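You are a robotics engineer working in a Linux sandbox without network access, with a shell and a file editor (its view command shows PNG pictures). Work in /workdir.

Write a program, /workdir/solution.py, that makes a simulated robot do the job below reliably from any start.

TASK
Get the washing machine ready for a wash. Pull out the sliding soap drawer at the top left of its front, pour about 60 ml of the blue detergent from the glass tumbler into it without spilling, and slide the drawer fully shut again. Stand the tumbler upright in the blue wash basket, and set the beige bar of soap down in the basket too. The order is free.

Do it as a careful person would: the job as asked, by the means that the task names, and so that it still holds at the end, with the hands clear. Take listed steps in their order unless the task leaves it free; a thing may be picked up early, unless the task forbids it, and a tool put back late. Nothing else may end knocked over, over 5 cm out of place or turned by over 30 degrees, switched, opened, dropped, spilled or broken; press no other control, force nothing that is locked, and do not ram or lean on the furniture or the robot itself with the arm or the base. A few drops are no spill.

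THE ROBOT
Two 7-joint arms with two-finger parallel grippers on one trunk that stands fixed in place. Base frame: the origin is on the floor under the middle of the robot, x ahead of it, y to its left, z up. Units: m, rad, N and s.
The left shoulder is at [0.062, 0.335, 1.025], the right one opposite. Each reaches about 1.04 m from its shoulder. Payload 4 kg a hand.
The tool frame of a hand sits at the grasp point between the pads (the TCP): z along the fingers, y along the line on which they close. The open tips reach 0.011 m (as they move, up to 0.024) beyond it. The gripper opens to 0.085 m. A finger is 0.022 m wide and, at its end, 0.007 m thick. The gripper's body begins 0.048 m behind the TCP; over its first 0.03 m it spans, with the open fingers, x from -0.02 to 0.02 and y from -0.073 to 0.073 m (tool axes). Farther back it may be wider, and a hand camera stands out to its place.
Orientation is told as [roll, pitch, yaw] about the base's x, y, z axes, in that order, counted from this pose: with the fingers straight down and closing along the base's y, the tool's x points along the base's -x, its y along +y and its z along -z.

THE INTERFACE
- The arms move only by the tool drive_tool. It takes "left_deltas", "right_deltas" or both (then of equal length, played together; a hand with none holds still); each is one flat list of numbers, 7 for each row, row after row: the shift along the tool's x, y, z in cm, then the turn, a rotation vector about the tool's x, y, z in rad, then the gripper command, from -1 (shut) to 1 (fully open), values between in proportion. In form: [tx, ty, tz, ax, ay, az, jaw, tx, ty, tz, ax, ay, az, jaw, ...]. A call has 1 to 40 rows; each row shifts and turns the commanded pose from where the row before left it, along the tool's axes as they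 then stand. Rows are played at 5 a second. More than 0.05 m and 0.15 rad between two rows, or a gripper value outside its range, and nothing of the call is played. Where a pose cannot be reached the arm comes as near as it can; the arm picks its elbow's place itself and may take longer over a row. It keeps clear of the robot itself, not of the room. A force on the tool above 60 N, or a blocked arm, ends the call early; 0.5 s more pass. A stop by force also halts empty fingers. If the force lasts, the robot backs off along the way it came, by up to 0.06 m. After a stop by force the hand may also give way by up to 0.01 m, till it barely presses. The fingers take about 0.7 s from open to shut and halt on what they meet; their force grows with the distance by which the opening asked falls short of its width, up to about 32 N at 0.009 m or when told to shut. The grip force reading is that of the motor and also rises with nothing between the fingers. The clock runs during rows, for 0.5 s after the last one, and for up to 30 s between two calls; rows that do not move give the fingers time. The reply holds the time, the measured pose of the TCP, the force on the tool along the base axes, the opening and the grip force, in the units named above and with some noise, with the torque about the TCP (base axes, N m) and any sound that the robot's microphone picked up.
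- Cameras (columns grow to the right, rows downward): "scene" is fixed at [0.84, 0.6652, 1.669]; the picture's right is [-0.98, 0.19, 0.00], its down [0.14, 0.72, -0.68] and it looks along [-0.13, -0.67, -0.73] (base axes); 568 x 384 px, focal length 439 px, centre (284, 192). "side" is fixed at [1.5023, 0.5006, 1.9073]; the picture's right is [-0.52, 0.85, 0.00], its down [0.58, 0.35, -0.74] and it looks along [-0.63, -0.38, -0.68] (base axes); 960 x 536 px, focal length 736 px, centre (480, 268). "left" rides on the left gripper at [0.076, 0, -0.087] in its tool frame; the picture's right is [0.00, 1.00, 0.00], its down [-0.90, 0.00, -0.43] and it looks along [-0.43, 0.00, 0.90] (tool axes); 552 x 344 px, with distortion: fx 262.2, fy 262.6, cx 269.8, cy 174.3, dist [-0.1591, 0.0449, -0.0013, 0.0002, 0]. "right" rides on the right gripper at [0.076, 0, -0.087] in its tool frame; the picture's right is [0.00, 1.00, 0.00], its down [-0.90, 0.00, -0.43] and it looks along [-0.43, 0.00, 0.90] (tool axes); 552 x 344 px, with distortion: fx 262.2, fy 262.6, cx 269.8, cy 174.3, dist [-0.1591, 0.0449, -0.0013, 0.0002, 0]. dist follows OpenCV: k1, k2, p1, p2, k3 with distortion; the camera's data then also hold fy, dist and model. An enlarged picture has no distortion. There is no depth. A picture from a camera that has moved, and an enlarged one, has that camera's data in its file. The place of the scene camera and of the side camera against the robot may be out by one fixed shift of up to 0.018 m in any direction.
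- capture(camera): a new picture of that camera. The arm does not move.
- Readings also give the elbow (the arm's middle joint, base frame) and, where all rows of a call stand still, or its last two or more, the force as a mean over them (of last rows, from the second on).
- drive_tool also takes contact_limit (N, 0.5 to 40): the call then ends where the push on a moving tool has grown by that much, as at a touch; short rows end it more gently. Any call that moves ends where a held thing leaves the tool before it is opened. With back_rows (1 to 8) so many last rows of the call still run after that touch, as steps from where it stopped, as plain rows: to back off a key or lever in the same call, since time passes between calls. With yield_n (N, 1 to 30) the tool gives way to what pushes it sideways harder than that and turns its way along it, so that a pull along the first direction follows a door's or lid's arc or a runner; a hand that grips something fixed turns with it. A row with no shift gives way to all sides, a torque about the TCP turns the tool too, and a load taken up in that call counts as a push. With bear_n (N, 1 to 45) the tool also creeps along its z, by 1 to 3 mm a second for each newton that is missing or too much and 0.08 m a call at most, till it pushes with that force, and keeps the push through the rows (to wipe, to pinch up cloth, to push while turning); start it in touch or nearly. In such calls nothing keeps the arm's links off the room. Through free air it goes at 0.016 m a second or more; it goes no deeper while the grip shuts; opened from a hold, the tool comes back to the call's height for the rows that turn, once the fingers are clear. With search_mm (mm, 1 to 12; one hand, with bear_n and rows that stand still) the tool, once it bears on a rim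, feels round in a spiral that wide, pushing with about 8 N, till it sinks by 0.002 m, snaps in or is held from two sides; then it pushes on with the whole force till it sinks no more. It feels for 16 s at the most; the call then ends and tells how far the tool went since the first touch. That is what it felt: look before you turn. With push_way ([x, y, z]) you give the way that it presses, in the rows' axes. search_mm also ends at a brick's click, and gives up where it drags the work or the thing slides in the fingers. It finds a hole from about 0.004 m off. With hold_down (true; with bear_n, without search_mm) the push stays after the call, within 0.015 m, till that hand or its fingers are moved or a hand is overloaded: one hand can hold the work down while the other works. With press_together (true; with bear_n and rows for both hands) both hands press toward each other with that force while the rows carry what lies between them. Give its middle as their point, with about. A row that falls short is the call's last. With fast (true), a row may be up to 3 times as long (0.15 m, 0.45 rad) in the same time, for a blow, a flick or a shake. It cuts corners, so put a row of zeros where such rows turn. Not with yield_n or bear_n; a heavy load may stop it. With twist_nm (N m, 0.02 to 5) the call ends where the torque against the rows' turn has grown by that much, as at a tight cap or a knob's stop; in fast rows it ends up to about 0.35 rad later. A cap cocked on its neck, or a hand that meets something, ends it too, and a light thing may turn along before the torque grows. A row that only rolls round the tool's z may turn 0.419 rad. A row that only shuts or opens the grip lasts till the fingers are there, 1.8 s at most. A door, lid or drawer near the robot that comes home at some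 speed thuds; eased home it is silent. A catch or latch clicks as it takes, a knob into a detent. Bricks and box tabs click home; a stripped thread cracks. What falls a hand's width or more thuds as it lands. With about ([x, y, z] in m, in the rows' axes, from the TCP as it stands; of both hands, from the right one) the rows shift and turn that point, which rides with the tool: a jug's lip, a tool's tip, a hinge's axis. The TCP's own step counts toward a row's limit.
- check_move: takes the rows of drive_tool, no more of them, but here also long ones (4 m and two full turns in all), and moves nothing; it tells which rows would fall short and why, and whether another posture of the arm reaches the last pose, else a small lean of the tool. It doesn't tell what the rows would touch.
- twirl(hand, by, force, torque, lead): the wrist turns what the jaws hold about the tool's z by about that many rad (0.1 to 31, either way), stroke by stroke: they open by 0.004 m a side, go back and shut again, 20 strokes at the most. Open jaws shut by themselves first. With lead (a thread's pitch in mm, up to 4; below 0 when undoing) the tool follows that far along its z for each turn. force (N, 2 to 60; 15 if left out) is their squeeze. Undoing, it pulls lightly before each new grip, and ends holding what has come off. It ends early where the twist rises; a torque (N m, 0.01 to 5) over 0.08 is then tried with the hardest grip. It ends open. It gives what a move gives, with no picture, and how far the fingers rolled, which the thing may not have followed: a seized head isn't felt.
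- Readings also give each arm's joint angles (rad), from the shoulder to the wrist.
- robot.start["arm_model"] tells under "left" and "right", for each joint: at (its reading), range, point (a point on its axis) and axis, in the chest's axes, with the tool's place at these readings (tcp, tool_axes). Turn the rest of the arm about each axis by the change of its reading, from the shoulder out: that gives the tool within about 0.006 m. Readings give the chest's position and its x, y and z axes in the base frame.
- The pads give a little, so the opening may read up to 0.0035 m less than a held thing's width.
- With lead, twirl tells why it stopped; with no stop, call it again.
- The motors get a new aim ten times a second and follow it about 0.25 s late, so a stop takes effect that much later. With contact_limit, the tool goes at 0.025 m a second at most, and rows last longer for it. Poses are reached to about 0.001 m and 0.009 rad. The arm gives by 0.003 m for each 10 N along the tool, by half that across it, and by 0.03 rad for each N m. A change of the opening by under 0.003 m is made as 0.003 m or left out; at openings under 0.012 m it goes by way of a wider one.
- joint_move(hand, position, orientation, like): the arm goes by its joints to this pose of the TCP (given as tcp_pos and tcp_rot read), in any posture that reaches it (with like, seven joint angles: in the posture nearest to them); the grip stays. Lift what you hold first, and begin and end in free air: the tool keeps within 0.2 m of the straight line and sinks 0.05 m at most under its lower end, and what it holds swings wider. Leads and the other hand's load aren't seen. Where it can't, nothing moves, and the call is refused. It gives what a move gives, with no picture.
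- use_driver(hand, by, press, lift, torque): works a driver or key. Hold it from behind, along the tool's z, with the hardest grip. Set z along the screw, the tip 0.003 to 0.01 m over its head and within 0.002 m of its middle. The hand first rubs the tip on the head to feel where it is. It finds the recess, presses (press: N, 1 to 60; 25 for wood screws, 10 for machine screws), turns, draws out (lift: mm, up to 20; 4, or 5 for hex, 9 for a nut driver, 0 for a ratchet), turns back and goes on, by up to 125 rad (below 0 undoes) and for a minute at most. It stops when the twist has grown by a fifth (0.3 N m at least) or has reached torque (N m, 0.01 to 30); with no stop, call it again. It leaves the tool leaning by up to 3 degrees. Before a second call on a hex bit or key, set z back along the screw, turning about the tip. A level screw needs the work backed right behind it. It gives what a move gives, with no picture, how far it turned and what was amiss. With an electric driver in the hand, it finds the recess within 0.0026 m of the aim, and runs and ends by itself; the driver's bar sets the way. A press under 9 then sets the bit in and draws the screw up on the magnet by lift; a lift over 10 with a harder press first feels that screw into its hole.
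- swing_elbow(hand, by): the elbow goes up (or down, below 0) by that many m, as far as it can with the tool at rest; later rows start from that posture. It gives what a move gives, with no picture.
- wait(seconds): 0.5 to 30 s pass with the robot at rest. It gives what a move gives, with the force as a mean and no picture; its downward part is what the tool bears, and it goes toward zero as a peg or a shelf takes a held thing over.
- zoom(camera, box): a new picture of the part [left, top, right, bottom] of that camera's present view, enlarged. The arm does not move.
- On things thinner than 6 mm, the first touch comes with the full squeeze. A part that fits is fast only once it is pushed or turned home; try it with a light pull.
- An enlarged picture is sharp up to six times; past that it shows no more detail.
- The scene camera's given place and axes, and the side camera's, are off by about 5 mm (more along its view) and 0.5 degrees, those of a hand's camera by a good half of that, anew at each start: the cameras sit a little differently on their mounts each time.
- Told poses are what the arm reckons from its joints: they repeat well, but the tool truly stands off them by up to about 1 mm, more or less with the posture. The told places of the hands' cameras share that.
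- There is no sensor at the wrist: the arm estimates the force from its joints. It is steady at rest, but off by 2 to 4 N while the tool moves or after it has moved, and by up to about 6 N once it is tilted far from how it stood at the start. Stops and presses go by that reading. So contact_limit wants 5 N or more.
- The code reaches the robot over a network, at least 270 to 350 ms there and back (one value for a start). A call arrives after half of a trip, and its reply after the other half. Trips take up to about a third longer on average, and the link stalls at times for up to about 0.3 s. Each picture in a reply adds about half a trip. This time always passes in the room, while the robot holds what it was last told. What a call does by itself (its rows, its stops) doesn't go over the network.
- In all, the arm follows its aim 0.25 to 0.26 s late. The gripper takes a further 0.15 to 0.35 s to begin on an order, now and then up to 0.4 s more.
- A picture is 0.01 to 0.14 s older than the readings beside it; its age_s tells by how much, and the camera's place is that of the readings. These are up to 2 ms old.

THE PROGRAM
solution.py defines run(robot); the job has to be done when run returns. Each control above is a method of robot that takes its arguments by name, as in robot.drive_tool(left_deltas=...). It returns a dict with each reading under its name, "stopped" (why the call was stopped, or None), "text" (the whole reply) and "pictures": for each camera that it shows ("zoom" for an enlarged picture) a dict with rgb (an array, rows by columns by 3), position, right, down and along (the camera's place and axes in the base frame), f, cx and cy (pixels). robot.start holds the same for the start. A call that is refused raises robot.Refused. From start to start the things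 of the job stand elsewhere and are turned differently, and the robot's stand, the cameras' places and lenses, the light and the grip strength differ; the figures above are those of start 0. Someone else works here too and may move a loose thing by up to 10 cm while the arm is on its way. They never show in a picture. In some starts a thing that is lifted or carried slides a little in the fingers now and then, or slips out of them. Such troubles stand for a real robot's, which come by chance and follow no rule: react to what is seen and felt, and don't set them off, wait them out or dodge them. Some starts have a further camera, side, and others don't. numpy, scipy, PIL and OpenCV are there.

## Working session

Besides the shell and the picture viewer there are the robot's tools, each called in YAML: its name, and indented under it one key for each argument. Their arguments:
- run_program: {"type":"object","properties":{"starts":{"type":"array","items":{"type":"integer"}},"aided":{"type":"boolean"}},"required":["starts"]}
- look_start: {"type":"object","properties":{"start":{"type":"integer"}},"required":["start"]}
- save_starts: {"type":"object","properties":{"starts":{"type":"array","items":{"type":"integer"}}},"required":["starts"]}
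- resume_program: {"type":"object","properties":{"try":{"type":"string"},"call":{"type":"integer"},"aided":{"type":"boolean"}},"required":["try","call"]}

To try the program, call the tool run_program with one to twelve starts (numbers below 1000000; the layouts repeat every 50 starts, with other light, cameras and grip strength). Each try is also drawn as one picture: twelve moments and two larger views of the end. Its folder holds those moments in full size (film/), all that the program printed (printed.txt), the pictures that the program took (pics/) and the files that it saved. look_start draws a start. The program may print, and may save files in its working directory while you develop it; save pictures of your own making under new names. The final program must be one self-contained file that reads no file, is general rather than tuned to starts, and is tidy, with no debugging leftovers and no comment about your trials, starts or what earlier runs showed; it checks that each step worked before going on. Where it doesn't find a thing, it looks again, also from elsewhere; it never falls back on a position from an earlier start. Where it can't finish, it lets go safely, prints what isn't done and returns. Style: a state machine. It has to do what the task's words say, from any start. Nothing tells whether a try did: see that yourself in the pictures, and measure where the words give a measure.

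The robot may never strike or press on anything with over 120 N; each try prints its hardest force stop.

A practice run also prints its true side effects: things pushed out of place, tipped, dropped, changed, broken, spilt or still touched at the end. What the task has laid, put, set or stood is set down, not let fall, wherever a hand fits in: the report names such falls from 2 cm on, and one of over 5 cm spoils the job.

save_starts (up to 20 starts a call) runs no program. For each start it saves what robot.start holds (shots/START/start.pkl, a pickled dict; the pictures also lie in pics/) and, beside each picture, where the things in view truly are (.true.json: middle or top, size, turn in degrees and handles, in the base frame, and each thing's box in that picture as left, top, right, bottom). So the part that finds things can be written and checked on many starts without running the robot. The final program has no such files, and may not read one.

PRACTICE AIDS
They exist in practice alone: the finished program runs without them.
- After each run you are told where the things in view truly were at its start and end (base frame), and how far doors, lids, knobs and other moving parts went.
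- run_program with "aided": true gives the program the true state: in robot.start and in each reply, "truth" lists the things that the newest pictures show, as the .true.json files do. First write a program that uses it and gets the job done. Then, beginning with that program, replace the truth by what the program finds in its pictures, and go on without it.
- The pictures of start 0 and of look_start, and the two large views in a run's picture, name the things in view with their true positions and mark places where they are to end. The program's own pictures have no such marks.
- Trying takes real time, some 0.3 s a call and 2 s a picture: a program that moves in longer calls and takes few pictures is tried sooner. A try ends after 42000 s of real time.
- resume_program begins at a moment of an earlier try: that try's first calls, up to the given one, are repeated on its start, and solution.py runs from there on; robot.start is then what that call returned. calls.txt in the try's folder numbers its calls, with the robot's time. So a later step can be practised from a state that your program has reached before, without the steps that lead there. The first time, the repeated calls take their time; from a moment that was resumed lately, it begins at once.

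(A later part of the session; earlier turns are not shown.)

```bash
cd /workdir; cat src/p0_head.py; cat src/p3_ways.py
```

```text
"""Get the washing machine ready for a wash.

A state machine (class Job) finds the machine and the things on its top, sets the soap
down in the basket, pulls the soap drawer out, pours the dose into the main compartment,
gauges what is left in the tumbler, shuts the drawer and stands the tumbler in the basket.

Poses are 4 x 4 matrices in the base frame, often in batches.  The machine's frame lies
on the floor under the middle of the shut handle's face: x into the machine, y to the left.
Loose things have their frame in the middle of their underside.
"""
import itertools
from collections import Counter
from types import SimpleNamespace

import cv2
import numpy as np
from scipy.ndimage import map_coordinates
from scipy.optimize import brentq
from scipy.spatial.transform import Rotation

HANDS = ("left", "right")
DEG = np.pi / 180

# The machine, in its own frame.
TOP = 0.85
TOP_X, TOP_Y = (0.024, 0.575), (-0.488, 0.110)
HANDLE_Z, HANDLE_HEIGHT = 0.7535, 0.024
DRAWER_TOP, DRAWER_BOX_X = 0.825, 0.049
MAIN_COMPARTMENT_Y = 0.042

# The loose things.
SOAP = (0.085, 0.055, 0.040)
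BASKET_RIM, BASKET_BASE = (0.171, 0.131), (0.152, 0.113)    # half sizes
BASKET_HEIGHT, BASKET_FLOOR, BASKET_CORNER, BASKET_TUBE = 0.114, 0.004, 0.05, 0.005
TUMBLER_HEIGHT, TUMBLER_FLOOR, TUMBLER_WALL = 0.09, 0.006, 0.002
TUMBLER_RADII = (0.026, 0.0325)                             # outside, at foot and rim
RIM_RADIUS = 0.0308                                         # of the dark ring as which the rim shows

DOSE_ML, DOSE_SLACK_ML = 60.0, 6.0
LIP_HEAD = 0.0028       # detergent stops running while it still stands this far over the lip

# The hand.
FULL_GAP = 0.085
HANDLE_GAP = 0.055      # the opening with which the fingers go round the handle
SOAP_SQUEEZE = 0.0055   # shutting this far under the soap's width holds it and does not crack it
WRIST_TO_TCP = 0.3095
ROW_S = 0.2


class Trouble(Exception):
    """A step did not work; the state machine decides how to go on."""


class NoWay(Trouble):
    """No motion of the arms does the step as things stand."""


# --------------------------------------------------------------------------- geometry

def shift(x=0.0, y=0.0, z=0.0):
    x, y, z = np.broadcast_arrays(x, y, z)
    pose = np.tile(np.eye(4), x.shape + (1, 1))
    pose[..., 0, 3], pose[..., 1, 3], pose[..., 2, 3] = x, y, z
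    return pose


def turn(axis, angle):
    angle = np.asarray(angle, float)
    i, j = {"x": (1, 2), "y": (2, 0), "z": (0, 1)}[axis]
    pose = np.tile(np.eye(4), angle.shape + (1, 1))
    pose[..., i, i] = pose[..., j, j] = np.cos(angle)
    pose[..., j, i], pose[..., i, j] = np.sin(angle), -np.sin(angle)
    return pose


def planar(x, y, yaw=0.0, z=0.0):
    return shift(x, y, z) @ turn("z", yaw)


def pointing(heading, dip):
    """Tool turn with the fingers along a heading, dipped below level, the camera on top."""
    level = np.array([[0, 0, 1, 0], [0, -1, 0, 0], [1, 0, 0, 0], [0, 0, 0, 1.0]])
    return turn("z", heading) @ turn("y", dip) @ level


def inv(pose):
    return np.linalg.inv(pose)


def place_of(pose):
    return pose[..., :3, 3]


def yaw_of(pose):
    return np.arctan2(pose[..., 1, 0], pose[..., 0, 0])


def bearing(origin, target):
    return np.arctan2(target[..., 1] - origin[..., 1], target[..., 0] - origin[..., 0])


def apply(pose, points):
    """Points (..., n, 3) carried by poses (..., 4, 4)."""
    return np.asarray(points) @ np.swapaxes(pose[..., :3, :3], -1, -2) + pose[..., None, :3, 3]


def norm(vectors):
    return np.linalg.norm(vectors, axis=-1)


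def unit(vectors):
    return vectors / norm(vectors)[..., None]


def wrap(angle):
    return (angle + np.pi) % (2 * np.pi) - np.pi


def rotvec(matrix):
    flat = Rotation.from_matrix(matrix.reshape(-1, 3, 3)).as_rotvec()
    return flat.reshape(matrix.shape[:-1])


def apart(a, b):
    """Distance and angle between poses."""
    cos = ((a[..., :3, :3] * b[..., :3, :3]).sum((-1, -2)) - 1) / 2
    return norm(place_of(a) - place_of(b)), np.arccos(np.clip(cos, -1, 1))


def blend(a, b, shares):
    """Poses (..., len(shares), 4, 4) on the straight way from a to b."""
    shares = np.asarray(shares)[:, None]
    spin = rotvec(np.swapaxes(a[..., :3, :3], -1, -2) @ b[..., :3, :3])[..., None, :] * shares
    way = shift(z=np.zeros(spin.shape[:-1]))
    part = Rotation.from_rotvec(spin.reshape(-1, 3)).as_matrix().reshape(spin.shape + (3,))
    way[..., :3, :3] = a[..., None, :3, :3] @ part
    way[..., :3, 3] = place_of(a)[..., None, :] + (place_of(b) - place_of(a))[..., None, :] * shares
    return way


def sequence(*poses):
    """Key poses (n, k, 4, 4) from k batches of poses."""
    return np.stack(np.broadcast_arrays(*(np.reshape(p, (-1, 4, 4)) for p in poses)), axis=1)


def options(**choices):
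    """Every combination of the given choices, as arrays by name."""
    mesh = np.meshgrid(*choices.values(), indexing="ij")
    return SimpleNamespace(**{name: m.ravel() for name, m in zip(choices, mesh)})


def shortfall(value, wanted):
    return np.clip(1 - value / wanted, 0, None) ** 2


# --------------------------------------------------------------------------- detergent

def inner_radius(height):
    return np.interp(height, (0, TUMBLER_HEIGHT), TUMBLER_RADII) - TUMBLER_WALL


def volume_ml(level):
    """What the upright tumbler holds up to a level over its foot."""
    heights = np.linspace(TUMBLER_FLOOR, level, 100)
    return 1e6 * np.trapezoid(np.pi * inner_radius(heights) ** 2, heights)


def retained_ml(tilt, head=LIP_HEAD):
    """What stays in the tumbler at a tilt, standing `head` over the lip."""
    heights = np.linspace(TUMBLER_FLOOR, TUMBLER_HEIGHT, 200)
    radius = inner_radius(heights)
    shore = radius[-1] - (TUMBLER_HEIGHT - heights) / np.tan(tilt) - head / np.sin(tilt)
    cut = np.clip(shore / radius, -1, 1)
    return 1e6 * np.trapezoid(radius ** 2 * (np.arccos(cut) - cut * np.sqrt(1 - cut ** 2)), heights)


def tilt_to_keep(ml, head=LIP_HEAD):
    low, high = 5 * DEG, 100 * DEG
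    ml = np.clip(ml, retained_ml(high, head) + 0.01, retained_ml(low, head) - 0.01)
    return brentq(lambda tilt: retained_ml(tilt, head) - ml, low, high)


# --------------------------------------------------------------------------- ways of doing the steps

def tumbler_spheres():
    return np.array([(0, 0, 0.01, 0.028, 0.02), (0, 0, 0.045, 0.03, 0.02), (0, 0, 0.08, 0.033, 0.02)])


def soap_spheres(size):
    return np.array([(sx * (size[0] / 2 - 0.008), sy * (size[1] / 2 - 0.008), z, 0.01, 0.02)
                     for sx in (-1, 0, 1) for sy in (-1, 1) for z in (0.008, size[2] - 0.008)])


def carried(spheres, in_hand):
    """A thing's spheres in the tool frame, given the thing's pose there."""
    return np.column_stack([apply(in_hand, spheres[:, :3]), spheres[:, 3:]])


def tumbler_grip(dip):
    """The tool in the tumbler's frame: the steeper the fingers, the nearer the rim."""
    height = np.interp(dip, np.array([25, 35, 45]) * DEG, (0.052, 0.068, 0.073))
    return shift(z=height) @ pointing(0.0, dip) @ shift(z=-0.005)


def soap_grip(size, dip, rear, depth):
    """The tool in the soap's frame, `rear` behind its middle and `depth` under its top."""
    return shift(-rear, 0, size[2] - depth) @ pointing(0.0, dip)


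def handle_grip(skew, dip, camera_side):
    """Fingers that close up and down, their pads' ends at the handle's height."""
    return shift(z=HANDLE_Z) @ pointing(skew, dip) @ turn("z", camera_side * np.pi / 2) @ shift(z=-0.014)


def tips_x(tool, gap):
    """How far along x the finger tips reach."""
    corners = [(x, y * (gap / 2 + 0.007), tip_reach(gap)) for x in (-0.011, 0.011) for y in (-1, 1)]
    return apply(tool, corners)[..., 0].max(-1)


def with_tips_at(x, tool, gap):
    return shift(x - tips_x(tool, gap)) @ tool


class Ways:
    """The possible ways of each step, as key poses of the tool with a cost for each."""

    def __init__(self, mover, world):
        self.mover, self.world = mover, world

    def headings(self, step, spread=100):
        return yaw_of(self.world.machine) + np.arange(-spread, spread + 1, step) * DEG

    def rest(self, hand):
        """Poses beside the shoulder, away from the work."""
        shoulder = self.mover.arms[hand].shoulder
        o = options(heading=np.sign(shoulder[1]) * np.arange(-20, 111, 10) * DEG, out=(0.26, 0.32), z=(1.2, 1.3))
        poses = planar(*shoulder[:2], o.heading, o.z) @ shift(o.out) @ pointing(0.0, 70 * DEG)
        work = apply(self.world.machine, [(-0.2, 0, 0), (0.1, -0.35, 0), (0.35, -0.2, 0)])
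        away = norm(place_of(poses)[:, None, :2] - work[:, :2]).min(1)
        return sequence(poses), 8 * shortfall(away, 0.55) + 0.2 * o.heading ** 2

    def views(self, points, distances, elevations, camera, dip=None):
        """Ways to look at the points with a camera at this place in the tool frame; the fingers at `dip`, if given.

        Gives the keys, their cost, the camera's places, and which of the points each shows.
        """
        o = options(heading=self.headings(15, 120), distance=distances,
                    elevation=np.array(elevations) * DEG, lean=np.array([5, 15, 25]) * DEG)
        middle = points.mean(0)
        eyes = place_of(planar(*middle[:2], o.heading, middle[2]) @ turn("y", o.elevation) @ shift(-o.distance))
        dips = o.elevation - o.lean if dip is None else dip
        poses = shift(*eyes.T) @ pointing(o.heading, dips) @ shift(*-place_of(camera))
        local = apply(inv(poses @ camera), points)
        order = (o.distance != distances[0]) + 1.0 * (o.elevation != elevations[0] * DEG)
        return sequence(poses), 0.3 * order, eyes, in_plain_view(local)

    # ---- basket

    def basket_options(self, grips, grip_cost, thing, hand_shape, hands, skip):
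        """Where a thing can stand in the basket, held by any of `grips` (tool poses in its frame).

        Gives arrays: the thing's pose, the grip's number, the cost, and the cost without the reach.
        """
        o = options(x=np.arange(-7, 8) * 0.015, y=np.arange(-5, 6) * 0.014, heading=self.headings(10))
        spots = place_of(self.world.basket @ shift(o.x, o.y, BASKET_FLOOR))
        poses = planar(spots[:, 0], spots[:, 1], o.heading, spots[:, 2])
        clear = self.world.things_distance(apply(poses, thing[:, :3]), skip) - thing[:, 3]
        room = self.mover.crowding(clear[:, None], thing[:, 4])
        aslant = {hand: 0.3 * wrap(o.heading - bearing(self.mover.arms[hand].shoulder, spots)) ** 2
                  for hand in hands}
        found = []
        for number, grip in enumerate(grips):
            if min([f[2] + 0.5 for f in found], default=1e9) < grip_cost[number]:
                continue
            tools = sequence(poses @ grip)
            reach = np.min([self.mover.reach_cost(hand, tools) + aslant[hand] for hand in hands], 0)
            cost = room + reach + grip_cost[number]
            fit = np.flatnonzero(np.isfinite(cost))
            if len(fit):
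                cost[fit] += self.mover.hand_cost(tools[fit], hand_shape, skip)
                found += [(poses[i], number, cost[i], cost[i] - reach[i]) for i in fit if np.isfinite(cost[i])]
        if not found:
            raise NoWay("no place in the basket is within reach")
        return [np.array(column) for column in zip(*found)]

    @staticmethod
    def best_of_each(groups, cost, count):
        order = np.argsort(cost)
        return np.concatenate([order[groups[order] == g][:count] for g in np.unique(groups)])

    @staticmethod
    def over_basket(thing, tool, back):
        """The tool pose from which a thing goes down to its place, drawn `back` from it."""
        rise = BASKET_HEIGHT - BASKET_FLOOR + 0.025
        return shift(-back * thing[..., 0, 0], -back * thing[..., 1, 0], rise) @ tool

    def tumbler_options(self, hands=HANDS, grips=None):
        """The grips, and where they can stand the tumbler in the basket.  One far under the rim holds best."""
        grips = tumbler_grip(np.array([27, 32, 38, 45, 55, 65]) * DEG) if grips is None else grips
        cost = 25 * (grips[:, 2, 3] - grips[:, 2, 3].min())
        shape = hand_spheres(FULL_GAP, 0.06)
        return grips, self.basket_options(grips, cost, tumbler_spheres(), shape, hands, ("tumbler",))

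    def tumbler_room(self, soap_poses):
        """For each pose of the soap in the basket, the cost of the best place that it leaves the tumbler."""
        soap, self.world.soap = self.world.soap, None
        try:
            poses, _, cost, _ = self.tumbler_options()[1]
        finally:
            self.world.soap = soap
        order = np.argsort(cost)
        spots, first = np.unique(place_of(poses[order]).round(4), axis=0, return_index=True)
        half = np.array(self.world.soap_size) / 2
        clear = box_distance(apply(inv(soap_poses), spots), -half, half) - TUMBLER_RADII[1]
        return np.where(clear < 0.008, 9, cost[order][first] + 3 * shortfall(clear, 0.035)).min(1)

    def soap_options(self, grips, grip_cost, hands):
        """Ways to lay the soap down: on the floor or, at the end of the reach, just over it."""
        size = self.world.soap_size
        o = options(short=np.arange(4), grip=np.arange(len(grips)))
        raised = shift(z=np.array([0, 0.007, 0.014, 0.03])[o.short]) @ grips[o.grip]
        shape = hand_spheres(size[1] + 0.02, size[1])
        poses, which, cost, own = self.basket_options(
            raised, grip_cost[o.grip] + np.array([0, 2, 3, 12])[o.short], soap_spheres(size), shape, hands, ("soap",))
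        left = self.tumbler_room(poses)
        best = self.best_of_each(which, cost + left, max(12, 300 // len(np.unique(which))))
        return poses[best], poses[best] @ raised[which[best]], o.grip[which[best]], (own + left)[best]

    @staticmethod
    def pick_up(take):
        """Keys: stand off, near, grip, lifted."""
        return [shift(z=0.04) @ take @ shift(z=-0.115), take @ shift(z=-0.075), take,
                shift(z=BASKET_HEIGHT + 0.025) @ take]

    def soap_takes(self):
        """Grips from either end of the soap: the grips, their cost, and the tool poses (2, n)."""
        size = self.world.soap_size
        o = options(dip=np.array([45, 55, 38, 65, 75, 32]) * DEG, rear=(0.0, size[0] / 2 - 0.025), depth=(0.01, 0.002))
        grips = soap_grip(size, o.dip, o.rear, o.depth)
        return grips, 15 * o.rear + 60 * (0.01 - o.depth), self.world.soap @ turn("z", [[0], [np.pi]]) @ grips

    def soap_move(self):
        """Keys: picking up, over the basket, down."""
        grips, grip_cost, takes = self.soap_takes()
        shape = hand_spheres(FULL_GAP, self.world.soap_size[1])
        keys, costs = [], []
        for hand in HANDS:
            rated = self.mover.rate(hand, sequence(*self.pick_up(takes)), shape, ("soap",)).reshape(2, -1)
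            try:
                poses, down, grip, cost = self.soap_options(grips, grip_cost + rated.min(0), (hand,))
            except NoWay:
                continue
            o = options(spot=np.arange(len(poses)), end=(0, 1), back=(0.0, 0.04))
            grip = grip[o.spot]
            over = self.over_basket(poses[o.spot], poses[o.spot] @ grips[grip], o.back)
            swing = wrap(yaw_of(self.world.soap) + np.pi * o.end - yaw_of(poses[o.spot]))
            cost = cost[o.spot] + rated[o.end, grip] - 1.5 * rated.min(0)[grip] + 0.1 * swing ** 2 + 3 * o.back
            keys.append(sequence(*self.pick_up(takes[o.end, grip]), over, down[o.spot]))
            costs.append([cost + (0 if h == hand else np.inf) for h in HANDS])
        if not keys:
            raise NoWay("no hand can take the soap to the basket")
        return np.concatenate(keys), np.concatenate(costs, 1)

    def soap_drop_off(self, hand, grip):
        """Keys: over the basket, down."""
        poses, down, _, cost = self.soap_options(grip[None], np.zeros(1), (hand,))
        o = options(spot=np.arange(len(poses)), back=(0.0, 0.04))
        over = self.over_basket(poses[o.spot], poses[o.spot] @ grip, o.back)
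        return sequence(over, down[o.spot]), cost[o.spot] + 3 * o.back

    def tumbler_move(self):
        """Keys: picking up, over the basket, down."""
        grips, (poses, which, cost, own) = self.tumbler_options()
        best = self.best_of_each(which, cost, 8)
        o = options(spot=best, heading=self.headings(15, 105), back=(0.0, 0.04))
        take = self.world.tumbler @ turn("z", o.heading) @ grips[which[o.spot]]
        down = poses[o.spot] @ grips[which[o.spot]]
        keys = sequence(*self.pick_up(take), self.over_basket(poses[o.spot], down, o.back), down)
        return keys, own[o.spot] + 0.3 * wrap(o.heading - yaw_of(poses[o.spot])) ** 2 + 3 * o.back

    def tumbler_drop_off(self, hand, grip):
        """Keys: over the basket, down."""
        poses, which, cost, own = self.tumbler_options((hand,), grip[None])[1]
        o = options(spot=self.best_of_each(which, cost, 200), back=(0.0, 0.04))
        down = poses[o.spot] @ grip
        return sequence(self.over_basket(poses[o.spot], down, o.back), down), own[o.spot] + 3 * o.back

    def basket_move(self, name):
        return self.soap_move() if name == "soap" else self.tumbler_move()

    def mere_pick_up(self, name):
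        """Keys: stand off, near, grip, lifted a little."""
        if name == "soap":
            _, cost, takes = self.soap_takes()
            cost = np.tile(cost, 2)
        else:
            o = options(heading=self.headings(15, 105), dip=np.array([20, 26, 38]) * DEG)
            takes, cost = self.world.tumbler @ turn("z", o.heading) @ tumbler_grip(o.dip), o.dip
        return sequence(*self.pick_up(takes)[:3], shift(z=0.025) @ takes), cost

    # ---- drawer

    def drawer_pull(self):
        """Keys: high, before the handle, grip, pulled, off, high."""
        o = options(skew=np.arange(-48, 49, 12) * DEG, dip=np.array([0, 10, 16, 22]) * DEG, side=(1, -1),
                    out=(0.17, 0.15, 0.13))
        grip = with_tips_at(TOP_X[0] - 0.004, handle_grip(o.skew, o.dip, o.side), 0.03)
        keys = [shift(-0.09, 0, 0.2), shift(-0.05), shift(), shift(-o.out),
                shift(-o.out - 0.035), shift(-o.out - 0.035, 0, 0.2)]
        cost = 0.9 * o.skew ** 2 + 3 * o.dip + 25 * (0.17 - o.out)
        return sequence(*(self.world.machine @ key @ grip for key in keys)), cost, o

    def drawer_push(self):
        """Keys: high, before the open handle, shut, off, high."""
        o = options(skew=np.arange(-48, 49, 12) * DEG, dip=np.array([0, 15, 30, 40]) * DEG, side=(1, -1))
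        grip, out = with_tips_at(0.0, handle_grip(o.skew, o.dip, o.side), 0.0), self.world.drawer_out
        keys = [shift(-out - 0.02, 0, 0.2), shift(-out - 0.02), shift(), shift(-0.04), shift(-0.07, 0, 0.2)]
        return sequence(*(self.world.machine @ key @ grip for key in keys)), 0.7 * o.skew ** 2 + o.dip, o

    # ---- pouring

    def pouring(self, heading, azimuth, tilt):
        """The tumbler tilted over the main compartment, its lip `azimuth` round from its heading."""
        x = (DRAWER_BOX_X - self.world.drawer_out + TOP_X[0]) / 2
        target = place_of(self.world.machine @ shift(x, MAIN_COMPARTMENT_Y))
        z = DRAWER_TOP + 0.02 + TUMBLER_HEIGHT * np.cos(tilt) + 0.03 * np.clip(1 - tilt / (30 * DEG), 0, 1)
        return (planar(*target[:2], heading + azimuth, z) @ shift(-0.006) @ turn("y", tilt)
                @ shift(-TUMBLER_RADII[1], 0, -TUMBLER_HEIGHT) @ turn("z", -azimuth))

    def pour_keys(self, o, grip, tilt):
        along_drawer = wrap(o.heading + o.azimuth - yaw_of(self.world.machine))
        cost = np.where(np.abs(along_drawer) > 76 * DEG, np.inf, 0.4 * along_drawer ** 2 + o.azimuth ** 2)
        return [self.pouring(o.heading, o.azimuth, t) @ grip for t in np.linspace(0, tilt + 5 * DEG, 5)], cost

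    def pour_move(self, tilt):
        """Keys: stand off, near, grip, lifted, then from upright over the drawer to beyond the tilt."""
        o = options(take=self.headings(15, 105), dip=np.array([20, 14, 26]) * DEG,
                    heading=self.headings(15, 105), azimuth=np.array([0, 20, -20, 40, -40, 60, -60]) * DEG)
        grip = tumbler_grip(o.dip)
        take = self.world.tumbler @ turn("z", o.take) @ grip
        tilted, cost = self.pour_keys(o, grip, tilt)
        keys = sequence(shift(z=0.05) @ take @ shift(z=-0.12), take @ shift(z=-0.08), take,
                        shift(z=0.025) @ take, *tilted)
        aslant = np.min([wrap(o.take - bearing(arm.shoulder, place_of(self.world.tumbler))) ** 2
                         for arm in self.mover.arms.values()], 0)
        return keys, cost + 0.4 * wrap(o.take - o.heading) ** 2 + 0.3 * aslant + 1.5 * np.abs(o.dip - 20 * DEG)

    def pour_from_here(self, hand, grip, tilt):
        """Keys: from upright over the drawer to beyond the tilt."""
        o = options(heading=self.headings(7.5, 105), azimuth=np.arange(-60, 61, 10) * DEG)
        tilted, cost = self.pour_keys(o, grip, tilt)
        swing = wrap(o.heading - yaw_of(self.mover.aim[hand] @ inv(grip)))
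        return sequence(*tilted), cost + 0.4 * swing ** 2, o

    # ---- putting aside

    def onto_the_top(self, thing):
        """The pose of a held thing, brought upright over the nearest part of the machine's top."""
        x, y, z = place_of(inv(self.world.machine) @ thing)
        spot = place_of(self.world.machine @ shift(max(x, 0.08), np.clip(y, -0.42, 0.04)))
        return planar(*spot[:2], yaw_of(thing), max(z, TOP + 0.025))

    def set_aside(self, hand, grip):
        """Keys: onto the top, over a spot that suits the hand nearest the basket, down, hand off."""
        onto = self.onto_the_top(self.mover.aim[hand] @ inv(grip))
        o = options(x=np.arange(0.09, 0.26, 0.025), y=np.arange(-0.41, 0.05, 0.03), heading=self.headings(15, 105))
        spots = place_of(self.world.machine @ shift(o.x, o.y, TOP))
        down = shift(*spots.T) @ turn("z", o.heading) @ grip
        shoulders = [arm.shoulder for arm in self.mover.arms.values()]
        away = norm((spots - min(shoulders, key=lambda at: norm(at - place_of(self.world.basket))))[:, :2])
        cost = (1.5 * norm((spots - place_of(onto))[:, :2]) + 0.3 * wrap(o.heading - yaw_of(onto)) ** 2
                + 2 * shortfall(o.x, 0.14) + 3 * shortfall(self.world.basket_distance(spots + (0, 0, 0.09))[1], 0.09)
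                + 4 * shortfall(0.9 - away, 0.17) + 4 * shortfall(away - 0.35, 0.2))
        return sequence(onto @ grip, shift(z=0.025) @ down, down, shift(z=0.04) @ down @ shift(z=-0.09)), cost
```

```bash
cd /workdir; cat src/p2_vision.py
```

```text
# --------------------------------------------------------------------------- seeing

class Picture:
    """A picture and its camera.  Its fields are logarithms, counted from the whitest surface in it."""

    def __init__(self, data):
        axes = np.column_stack([data["right"], data["down"], data["along"]])
        self.pose = shift(*data["position"])
        self.pose[:3, :3] = Rotation.from_matrix(axes).as_matrix()
        self.focal = np.array([data["f"], data.get("fy", data["f"])])
        self.centre = np.array([data["cx"], data["cy"]]) - 0.5
        self.dist = np.zeros(5) if data.get("dist") is None else np.array(data["dist"])
        red, green, blue = np.log(np.moveaxis(data["rgb"], 2, 0).astype(np.float32) + 8)
        light, warm = (red + 2 * green + blue) / 4, cv2.GaussianBlur(red - blue, (0, 0), 0.7)
        bright = (light >= np.percentile(light, 95) - 0.35) & (warm >= min(-0.15, warm.max()))
        balance = np.clip(np.percentile(warm[bright], 15), -0.15, 0.35) if bright.any() else 0.0
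        self.light, self.warm = light - np.percentile(light, 95), warm - np.float32(balance)
        self.blue = ramp(-self.warm, 0.12, 0.4) * ramp(self.light, -2.4, -1.9)
        self.white = ramp(self.light, -1.0, -0.45) * ramp(np.abs(self.warm), 0.26, 0.1)
        red_hue = ramp(cv2.GaussianBlur(green - (red + blue) / 2, (0, 0), 0.7), -0.05, -0.2)
        shade = 0.6 * np.minimum(self.light, 0)         # shadows on the white top are warm, too
        self.beige = ramp(self.warm + shade, 0.05, 0.32) * (1 - red_hue)
        self.hidden = np.zeros(light.shape, np.uint8)

    def project(self, points):
        """Columns and rows; not a number for points behind the camera."""
        local = (points - place_of(self.pose)) @ self.pose[:3, :3]
        xy = local[..., :2] / np.where(local[..., 2:] > 0.01, local[..., 2:], np.nan)
        k1, k2, p1, p2, k3 = self.dist
        r2 = (xy ** 2).sum(-1, keepdims=True)
        xy = xy * (1 + r2 * (k1 + r2 * (k2 + r2 * k3)) + 2 * (xy @ (p2, p1))[..., None]) + r2 * (p2, p1)
        return xy * self.focal + self.centre

    def hide(self, points):
        """Take the hull of the points for unknown."""
        pixels = self.project(points)
        pixels = np.clip(pixels[np.isfinite(pixels[:, 0])], -5000, 5000).astype(np.int32)
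        if len(pixels) > 2:
            cv2.fillConvexPoly(self.hidden, cv2.convexHull(pixels), 1)
        return self

    def hide_fingers(self, tool, gap):
        tip, inner = tip_reach(gap), gap / 2 - 0.001
        parts = [(0.012, (inner, inner + 0.012), (tip - 0.04, tip + 0.001)),
                 (0.015, (inner + 0.002, inner + 0.024), (tip - 0.052, tip - 0.036)),
                 (0.019, (0.7 * inner, inner + 0.028), (-0.08, tip - 0.055))]
        for side, (x, y, z) in itertools.product((-1, 1), parts):
            self.hide(apply(tool, list(itertools.product((-x, x), side * np.array(y), z))))
        return self

    def layer(self, field, blur=0.0):
        """A field ready for reading: blurred, and not a number where the view is hidden."""
        field = cv2.GaussianBlur(field, (0, 0), blur) if blur else field
        return np.where(self.hidden, np.nan, field)

    def read(self, layer, points):
        pixels = np.nan_to_num(self.project(points), nan=-9.0)
        return map_coordinates(layer, [pixels[..., 1], pixels[..., 0]], order=1, cval=np.nan)

    def beside(self, layer, points, tangents, reach):
        """The layer `reach` metres to the left and to the right of a curve, as the camera sees it."""
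        left = reach * unit(np.cross(tangents, points - place_of(self.pose)))
        return self.read(layer, points + left), self.read(layer, points - left)

    def pixel_size(self, point):
        return norm(point - place_of(self.pose)) / self.focal[0]

    def box_round(self, points, margin):
        pixels = self.project(points)
        low, high = np.nanmin(pixels, 0), np.nanmax(pixels, 0)
        box = [*(low - margin * (high - low) / 2), *(high + margin * (high - low) / 2)]
        return [int(v) for v in np.clip(box, 0, 2 * self.hidden.shape[::-1])]


def ramp(values, zero, one):
    return np.clip((values - zero) / (one - zero), 0, 1)


def in_plain_view(points):
    """Whether points in a hand camera's frame lie in its picture, beside the fingers."""
    x, y = np.moveaxis(points[..., :2] / np.maximum(points[..., 2:], 1e-6), -1, 0)
    return (np.abs(x) < 0.95) & (y > -0.6) & (y < np.where(np.abs(x) < 0.28, 0.55, 0.15))


def known_mean(values, weights=1.0, least=0.0):
    """Mean over the last axis of the values that are known; those lacking from a share `least` count as zero."""
    weights = np.broadcast_to(weights, values.shape)
    known = np.maximum((weights * np.isfinite(values)).sum(-1), least * weights.sum(-1))
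    return np.nansum(weights * values, -1) / np.maximum(known, 1e-9)


def climb(score, pose, x=0.0, y=0.0, z=0.0, yaw=0.0, halvings=3):
    """The best pose near a first one, by ever smaller steps in its own frame; and its score."""
    steps = dict(x=x, y=y, z=z, yaw=yaw)
    o = options(**{name: (0.0, -step, step) if step else (0.0,) for name, step in steps.items()})
    for size in 0.5 ** np.arange(halvings + 1):
        moves = shift(size * o.x, size * o.y, size * o.z) @ turn("z", size * o.yaw)
        for _ in range(10):
            scores = score(pose @ moves)
            pose = pose @ moves[scores.argmax()]
            if not scores.argmax():
                break
    return pose, scores.max()


def best_apart(poses, scores, count, distance, angle=np.inf):
    """The best few poses that are not near each other."""
    scores, picks = np.array(scores), []
    while len(picks) < count and len(scores) and scores.max() > -np.inf:
        picks.append(poses[scores.argmax()])
        far, turned = apart(poses, picks[-1])
        scores[(far < distance) & (turned < angle)] = -np.inf
    return picks


def in_batches(score, poses):
    return np.concatenate([np.zeros(0)] + [score(poses[i:i + 2000]) for i in range(0, len(poses), 2000)])


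def line(a, b, count):
    """Points along a straight edge, and their tangents."""
    return np.linspace(a, b, count), np.tile(np.subtract(b, a), (count, 1))


def circle(radius, z, count=48):
    angle = np.arange(count) * 2 * np.pi / count
    ring = np.column_stack([np.cos(angle), np.sin(angle), np.zeros(count)])
    return radius * ring + (0, 0, z), np.cross((0, 0, 1), ring)


def joined(*curves):
    return tuple(np.concatenate(part) for part in zip(*curves))


def sides(picture, layer, poses, curve, reach):
    """The layer to the left and to the right of a curve (points, tangents) on a thing at these poses."""
    tangents = curve[1] @ np.swapaxes(poses[..., :3, :3], -1, -2)
    return picture.beside(layer, apply(poses, curve[0]), tangents, reach)


def on_the_top(world, step, margin):
    """Level poses all over the machine's top, at the height of what a thing there stands on."""
    o = options(x=np.arange(TOP_X[0] + margin, TOP_X[1] - margin, step),
                y=np.arange(TOP_Y[0] + margin, TOP_Y[1] - margin, step))
    spots = place_of(world.machine @ shift(o.x, o.y, TOP))
    inside = world.basket is not None and world.basket_distance(spots)[1] < 0
    return shift(spots[:, 0], spots[:, 1], TOP + BASKET_FLOOR * inside)


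def facing_as(before, pose):
    """Of the two ways round of a symmetric thing, the one nearer to how it stood before."""
    turned = before is not None and abs(wrap(yaw_of(pose) - yaw_of(before))) > np.pi / 2
    return pose @ turn("z", np.pi * turned)


# ---- the machine

def top_edges():
    """The top's edges, each with the top on its left: right, back, left, front."""
    (front, back), (right, left) = TOP_X, TOP_Y
    return [line((front + 0.02, right, TOP), (back - 0.02, right, TOP), 24),
            line((back, right + 0.02, TOP), (back, left - 0.02, TOP), 24),
            line((back - 0.02, left, TOP), (front + 0.02, left, TOP), 24),
            line((front, left - 0.02, TOP), (front, right + 0.02, TOP), 24)]


def lattice(xs, ys, zs):
    return np.array(list(itertools.product(xs, ys, zs)))


def find_machine_roughly(pictures):
    """The machine as a white top with the basket on it, between the white sink, the tiled wall and a dark table."""
    middle = np.array([np.mean(TOP_X), np.mean(TOP_Y), 0])
    depth, width = np.linspace(*np.add(TOP_X, (0.025, -0.025)), 6), np.linspace(*np.add(TOP_Y, (0.025, -0.025)), 6)
    parts = [(lattice(depth, width, [TOP]), lambda p: 2 * np.maximum(p.white, p.blue) - 1.6),
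             (lattice(depth[1:5], (0.25, 0.35), [TOP]), lambda p: p.white - 0.5),
             (lattice([0.6], width, (1.0, 1.1)), lambda p: ramp(p.light, -1.1, -0.6) * ramp(p.warm, 0.05, 0.15) - 0.5),
             (lattice(depth[1:5], (-0.56, -0.64), [TOP]), lambda p: ramp(p.light, -0.4, -0.9) - 0.5)]
    points, tangents = joined(*top_edges()[:2])
    edges = points[::2] - middle, tangents[::2]

    def scorer(reach):
        blurs = [0.4 * reach / p.pixel_size(np.array([0.6, 0, TOP])) for p in pictures]
        areas = [(p, p.layer(look(p), blur), area - middle) for p, blur in zip(pictures, blurs) for area, look in parts]
        whites = [(p, p.layer(p.white + 0.5 * p.blue, blur)) for p, blur in zip(pictures, blurs)]
        return lambda poses: (
            sum(known_mean(p.read(layer, apply(poses, area)), least=1) for p, layer, area in areas)
            + sum(known_mean(np.subtract(*sides(p, layer, poses, edges, reach)) - 0.1, least=1) for p, layer in whites))

    spots = lattice(np.arange(-0.3, 1.3, 0.04), np.arange(-1.1, 1.1, 0.04), [TOP + 0.04])
    blue = sum(np.nan_to_num(p.read(p.layer(p.blue, 0.035 * p.focal[0]), spots)) for p in pictures)
    if blue.max() < 0.4:
        return None
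    spots = spots[norm(spots - spots[blue.argmax()]) < 0.42]
    poses = planar(spots[:, :1], spots[:, 1:2], np.arange(0, 360, 7.5) * DEG).reshape(-1, 4, 4)
    poses = poses[place_of(inv(poses))[:, 0] < -middle[0]]
    firsts = best_apart(poses, in_batches(scorer(0.04), poses), 8, 0.1, 20 * DEG)
    fine = scorer(0.025)
    fits = [climb(fine, first, 0.02, 0.02, yaw=3 * DEG) for first in firsts]
    pose, score = max(fits, key=lambda fit: fit[1])
    DEBUG.append([score] + [max([0] + [f[1] for f in fits if apart(f[0], pose)[0] > 0.08 or apart(f[0], pose)[1] > 0.3])])
    return pose @ shift(*-middle) if score > 0.8 else None


def find_machine(picture, rough):
    """The machine by the front and side edges of its top, seen from above by a camera of inexact height."""
    right, _, left, front = top_edges()
    middle = shift(0.12, np.mean(TOP_Y))
    edges = [(points - place_of(middle), tangents) for points, tangents in (right, left, front)]
    pixel = picture.pixel_size(place_of(rough) + (0, 0, TOP))

    def scorer(reach):
        layer = picture.layer(picture.white + np.maximum(picture.light, -1.2), 0.5 * reach / pixel)
        return lambda poses: np.array([
            known_mean(np.clip(np.subtract(*sides(picture, layer, poses, edge, reach)), -0.3, 1.2), least=0.3)
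            for edge in edges])

    o = options(x=np.arange(-7, 8) * 0.012, y=np.arange(-7, 8) * 0.012, yaw=np.arange(-15, 16, 2.5) * DEG)
    poses = rough @ middle @ planar(o.x, o.y, o.yaw)
    coarse = scorer(0.012)
    pose = poses[in_batches(lambda p: coarse(p).sum(0), poses).argmax()]
    for reach in (0.012, 0.006, 0.0025):
        fine = scorer(reach)
        pose, _ = climb(lambda p: fine(p).sum(0) - (p[:, 2, 3] / 0.04) ** 2, pose, reach, reach, reach, 3 * reach)
    DEBUG.append(np.r_[scorer(0.006)(pose[None]).ravel(), 1000 * pose[2, 3]])
    if scorer(0.006)(pose[None]).min() < 0.35:
        return None
    return shift(z=-pose[2, 3]) @ pose @ inv(middle)


# ---- the basket

def rounded_rectangle(half, radius, z, count=64):
    """Points and tangents, evenly spread."""
    ring = circle(radius, z, 64)[0]
    points = ring + np.sign(ring + 1e-9) * (half[0] - radius, half[1] - radius, 0)
    run = np.r_[0, np.cumsum(norm(np.diff(points, axis=0, append=points[:1])))]
    at = np.arange(count) * run[-1] / count
    points = np.column_stack([np.interp(at, run[:-1], column, period=run[-1]) for column in points.T])
    return points, np.roll(points, -1, 0) - np.roll(points, 1, 0)


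def find_basket(picture, world, glimpse=False):
    """The basket by the outlines of its blue rim and floor plate.  With `glimpse`, a small part of it will do."""
    rim = rounded_rectangle(np.subtract(BASKET_RIM, BASKET_TUBE), BASKET_CORNER, BASKET_HEIGHT - BASKET_TUBE)
    plate = rounded_rectangle(BASKET_BASE, 0.002, BASKET_FLOOR / 2)
    floor = lattice(np.linspace(-0.12, 0.12, 6), np.linspace(-0.08, 0.08, 4), [BASKET_FLOOR])
    body = np.concatenate([rim[0][::2], floor])
    outward = unit(np.cross(rim[1], (0, 0, 1))) - (0, 0, 0.17)
    pixel = picture.pixel_size(place_of(world.machine @ shift(0.35, -0.2, TOP + 0.05)))

    def evidence(poses, layer, reach):
        """For points of the model, how much the picture speaks for them: 1 at the most."""
        from_inside = ((place_of(inv(poses) @ picture.pose)[:, None] - rim[0]) * outward).sum(-1) < 0
        on, off = (sides(picture, layer, poses, rim, max(BASKET_TUBE + s * reach, 0))[1] for s in (-1, 1))
        return np.concatenate([np.where(from_inside, on - off, np.nan),
                               np.subtract(*sides(picture, layer, poses, plate, reach)),
                               picture.read(layer, apply(poses, body)) - 0.8], 1)

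    def scorer(reach):
        layer = picture.layer(picture.blue, 0.35 * reach / pixel)
        return lambda poses: np.nansum(evidence(poses, layer, reach), 1)

    spots = on_the_top(SimpleNamespace(machine=world.machine, basket=None), 0.02, 0.07)
    poses = (spots[:, None] @ turn("z", np.arange(0, 180, 9) * DEG)).reshape(-1, 4, 4)
    fits = best_apart(poses, in_batches(scorer(0.018), poses), 6, 0.04, 20 * DEG)
    fits += [] if world.basket is None else [world.basket]
    for reach in (0.008, 0.003):
        score = scorer(reach)
        fits = [climb(lambda p: score(p) - ((p[:, 2, 3] - TOP) / 0.007) ** 2, pose,
                      reach, reach, reach / 2, yaw=6 * reach, halvings=2)[0] for pose in fits]
    scores = score(np.array(fits))
    if world.basket is not None:
        scores *= 1 - 0.3 * np.sin(yaw_of(np.array(fits)) - yaw_of(world.basket)) ** 2
    pose = fits[scores.argmax()]
    on = picture.read(picture.layer(picture.blue), apply(pose, rim[0]))
    DEBUG.append(np.r_[scores.max(), 100 * np.isfinite(on).mean(), 100 * known_mean(on), 1000 * (pose[2, 3] - TOP)].round())
    least_score, least_seen = (15, 0.2) if glimpse else (35, 0.55)
    if scores.max() < least_score or np.isfinite(on).mean() < least_seen or known_mean(on) < 0.5:
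        return None
    return facing_as(world.basket, planar(*place_of(pose)[:2], yaw_of(pose), TOP))


# ---- the soap

def soap_outline(size):
    return lattice((-0.5, 0.5), (-0.5, 0.5), (0, 1)) * size


def soap_score(picture, size, reach, pixel):
    """A function that tells how well the soap's outline at given poses parts beige from the rest."""
    half, layer = np.array(size) / 2, picture.layer(picture.beige, max(0.5 * reach / pixel, 0.5))
    points, tangents, normals = [], [], []
    for axis, a, b in itertools.product(range(3), (-1, 1), (-1, 1)):
        one, other = a * np.eye(3)[axis - 1], b * np.eye(3)[axis - 2]
        for along in np.linspace(0.007 - half[axis], half[axis] - 0.007, int(size[axis] / 0.007)):
            points.append((one + other) * (half - 0.0005) + along * np.eye(3)[axis] + (0, 0, half[2]))
            tangents.append(np.cross(one, other))
            normals.append((one, other))
    points, tangents, normals = np.array(points), np.array(tangents), np.array(normals)
    core = lattice((-0.5, 0, 0.5), (-0.5, 0.5), (0.6, 1.4)) * half

    def score(poses):
        to_eye = place_of(inv(poses) @ picture.pose)[:, None] - points
        facing = np.einsum("pni,nki->pnk", to_eye, normals) > 0
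        outline = facing[..., 0] * 1.0 - facing[..., 1]
        step = outline * np.subtract(*sides(picture, layer, poses, (points, tangents), reach))
        filled = picture.read(layer, apply(poses, core))
        return known_mean(step, np.abs(outline), 0.4) + known_mean(np.minimum(filled - 0.8, 0), least=0.5)
    return score


def fit_soap(picture, size, poses, **freedom):
    """The soap's pose, setting out from the likeliest of the given ones; and how plainly it shows."""
    pixel = picture.pixel_size(np.median(place_of(poses), 0) + (0, 0, size[2]))
    coarse, middling, fine = (soap_score(picture, size, reach, pixel) for reach in (0.007, 0.003, 0.0012))
    fits = []
    for pose in best_apart(poses, in_batches(coarse, poses), 3, 0.015, 30 * DEG):
        pose, _ = climb(middling, pose, halvings=1, **freedom)
        pose, _ = climb(fine, pose, halvings=2, **{name: step / 3 for name, step in freedom.items()})
        fits.append((pose, middling(pose[None])[0]))
    return max(fits, key=lambda fit: fit[1])


def find_soap(picture, world):
    """The soap's pose, and its length, width and height as it lies.

    The camera's place is inexact, so a fit may lie off the ground; it is brought there along the line of sight.
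    """
    spots = on_the_top(world, 0.01, 0.015)
    beige = picture.read(picture.layer(picture.beige, 2), place_of(spots) + (0, 0, 0.02))
    poses = (spots[beige > 0.6, None] @ turn("z", np.arange(0, 180, 15) * DEG)).reshape(-1, 4, 4)
    if not len(poses):
        return None, world.soap_size
    a, b, c = SOAP
    fits = []
    for size, step in itertools.product(((a, b, c), (a, c, b), (b, c, a)), (0.0, 0.004)):
        pose, score = fit_soap(picture, size, poses, x=0.004, y=0.004, z=step, yaw=6 * DEG)
        off, sight = pose[2, 3] - world.ground(pose), place_of(pose) - place_of(picture.pose)
        fits.append((shift(*-sight * off / sight[2]) @ pose, score - (off / 0.05) ** 2, size))
    pose, score, size = max(fits, key=lambda fit: fit[1] + 0.18 * (fit[2] == world.soap_size))
    DEBUG.append(np.r_[np.reshape([f[1] for f in fits], (-1, 2)).max(1), 0])
    return (facing_as(world.soap, pose), size) if score > 0.5 else (None, world.soap_size)


def find_held_soap(picture, soap, size):
    """The soap between the fingers: where it is thought to be, or else slid from there."""
    o = options(x=np.arange(-6, 7) * 0.004, z=np.arange(-8, 6) * 0.004)
    pose, score = fit_soap(picture, size, soap @ shift(o.x, 0, o.z), x=0.003, y=0.002, z=0.004)
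    DEBUG.append(np.array([score]))
    return pose if score > 0.35 else None


# ---- the tumbler

def tumbler_outline():
    return np.concatenate([circle(radius, z, 24)[0] for radius, z in zip(TUMBLER_RADII, (0, TUMBLER_HEIGHT))])


def fit_rim(picture, rims):
    """The rim, a thin dark ring, setting out from the likeliest of the given poses; and how plainly it shows."""
    ring = circle(RIM_RADIUS, 0.0, 56)

    def disc(radius):
        return cv2.getStructuringElement(cv2.MORPH_ELLIPSE, (2 * int(round(radius)) + 1,) * 2)

    def roughly(pixel, slack):
        light = cv2.GaussianBlur(picture.light, (0, 0), max(0.0003 / pixel, 0.5))
        thin = np.tanh(cv2.morphologyEx(light, cv2.MORPH_BLACKHAT, disc(max(0.0025 / pixel, 2))) / 0.4)
        layer = picture.layer(cv2.dilate(thin, disc(slack / pixel)), slack / pixel)
        reach = max(0.0025, 2.2 * pixel) + 2.5 * slack
        return lambda poses: known_mean(picture.read(layer, apply(poses, ring[0]))
                                        - np.mean(sides(picture, layer, poses, ring, reach), 0), least=0.6)

    def closely(pixel):
        layer = picture.layer(picture.light * max(3, pixel / 0.00033), max(0.0004 / pixel, 0.5))
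        reach = max(0.0022, 2 * pixel)
        return lambda poses: known_mean(np.tanh(np.minimum(*sides(picture, layer, poses, ring, reach))
                                                - picture.read(layer, apply(poses, ring[0]))), least=0.6)

    scores = in_batches(roughly(picture.pixel_size(np.median(place_of(rims), 0)), 0.0011), rims)
    fits = []
    for rim in best_apart(rims, scores, 6, 0.006):
        pixel = picture.pixel_size(place_of(rim))
        rim, _ = climb(roughly(pixel, 0.0007), rim, 0.002, 0.002, 0.002, halvings=1)
        fits.append(climb(closely(pixel), rim, 0.001, 0.001, 0.001))
    DEBUG.append(np.array([max(f[1] for f in fits), max([0] + [f[1] for f in fits if apart(f[0], max(fits, key=lambda fit: fit[1])[0])[0] > 0.012])]))
    return max(fits, key=lambda fit: fit[1])


def find_tumbler(picture, world, enlarge):
    """The upright tumbler by its rim, seen from well above, over a dark pool of detergent.

    enlarge(picture, points) gives a closer look at a rim that shows faintly.
    """
    light = picture.layer(picture.light, 1)
    pools = np.array([circle(0.014, z, 8)[0] for z in (0.018, 0.028, 0.038, 0.048)])

    def likely(rims):
        dark = picture.read(light, place_of(rims)[:, None, None] + pools - (0, 0, TUMBLER_HEIGHT)) < -0.5
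        return (unit(place_of(picture.pose) - place_of(rims))[:, 2] > 0.42) & (dark.mean(2).max(1) > 0.7)

    anywhere = on_the_top(world, 0.0025, 0.02) @ shift(z=TUMBLER_HEIGHT)
    anywhere = anywhere[likely(anywhere)]
    near = anywhere[:0]
    if world.tumbler is not None:
        near = anywhere[norm((place_of(anywhere) - place_of(world.tumbler))[:, :2]) < 0.015]
    for rims in filter(len, (near, anywhere)):
        rim, score = fit_rim(picture, rims)
        if 0.07 < score < 0.45:
            o = options(x=np.arange(-9, 10) * 0.002, y=np.arange(-9, 10) * 0.002)
            rims = shift(*place_of(rim)[:2], world.ground(rim)) @ shift(o.x, o.y, TUMBLER_HEIGHT)
            DEBUG_first = score
            rim, score = fit_rim(enlarge(picture, apply(rim, tumbler_outline() - (0, 0, TUMBLER_HEIGHT))), rims)
            DEBUG[-1] = np.r_[DEBUG[-1], DEBUG_first]
        height = rim[2, 3] - TUMBLER_HEIGHT - world.ground(rim)
        DEBUG[-1] = np.r_[DEBUG[-1], 1000 * height]
        if score > 0.3 and abs(height) < 0.02 and likely(rim[None])[0]:
            return shift(*place_of(rim)[:2], world.ground(rim))
    return None


def find_level(picture, tumbler):
    """The height of the detergent over the tumbler's foot, by the far edge of its surface under the rim."""
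    o = options(x=np.arange(-4, 5) * 0.0015, y=np.arange(-4, 5) * 0.0015)
    rim, score = fit_rim(picture, tumbler @ shift(o.x, o.y, TUMBLER_HEIGHT))
    if score < 0.3:
        return None
    rim = planar(*place_of(rim)[:2], bearing(place_of(picture.pose), place_of(rim)), place_of(rim)[2])
    for point in apply(rim, circle(RIM_RADIUS, 0.0, 96)[0]):
        picture.hide(point + lattice(*[(-0.0014, 0.0014)] * 3))
    points, tangents = circle(1.0, 0.0, 120)
    far = points[:, 0] > 0.25
    levels = np.arange(TUMBLER_FLOOR, TUMBLER_HEIGHT - 0.006, 0.0002)
    edges = inner_radius(levels)[:, None, None] * points[far] + place_of(shift(z=levels - TUMBLER_HEIGHT))[:, None]
    inside, outside = sides(picture, picture.layer(picture.light, 1.0), rim, (edges, tangents[far]), 0.0008)
    scores = known_mean(np.tanh((outside - inside) / 0.6), least=0.6)
    top = (scores > 0.7 * scores.max()) & (np.abs(levels - levels[scores.argmax()]) < 0.003)
    DEBUG.append((rim, score, levels, scores))
    return np.average(levels[top], weights=scores[top]) if scores.max() > 0.25 else None


def find_held_tumbler(picture, tumbler):
    """The tumbler between the fingers: where it is thought to be, or else slid from there."""
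    for x, z in ((np.arange(-2, 3), np.arange(-3, 4)), (np.arange(-7, 8), np.arange(-12, 5))):
        o = options(x=x * 0.002, y=(-0.002, 0, 0.002), z=z * 0.002)
        rim, score = fit_rim(picture, tumbler @ shift(o.x, o.y, o.z + TUMBLER_HEIGHT))
        if score > 0.3:
            return rim @ shift(z=-TUMBLER_HEIGHT)
    return None
DEBUG=[]; SZ=3
```

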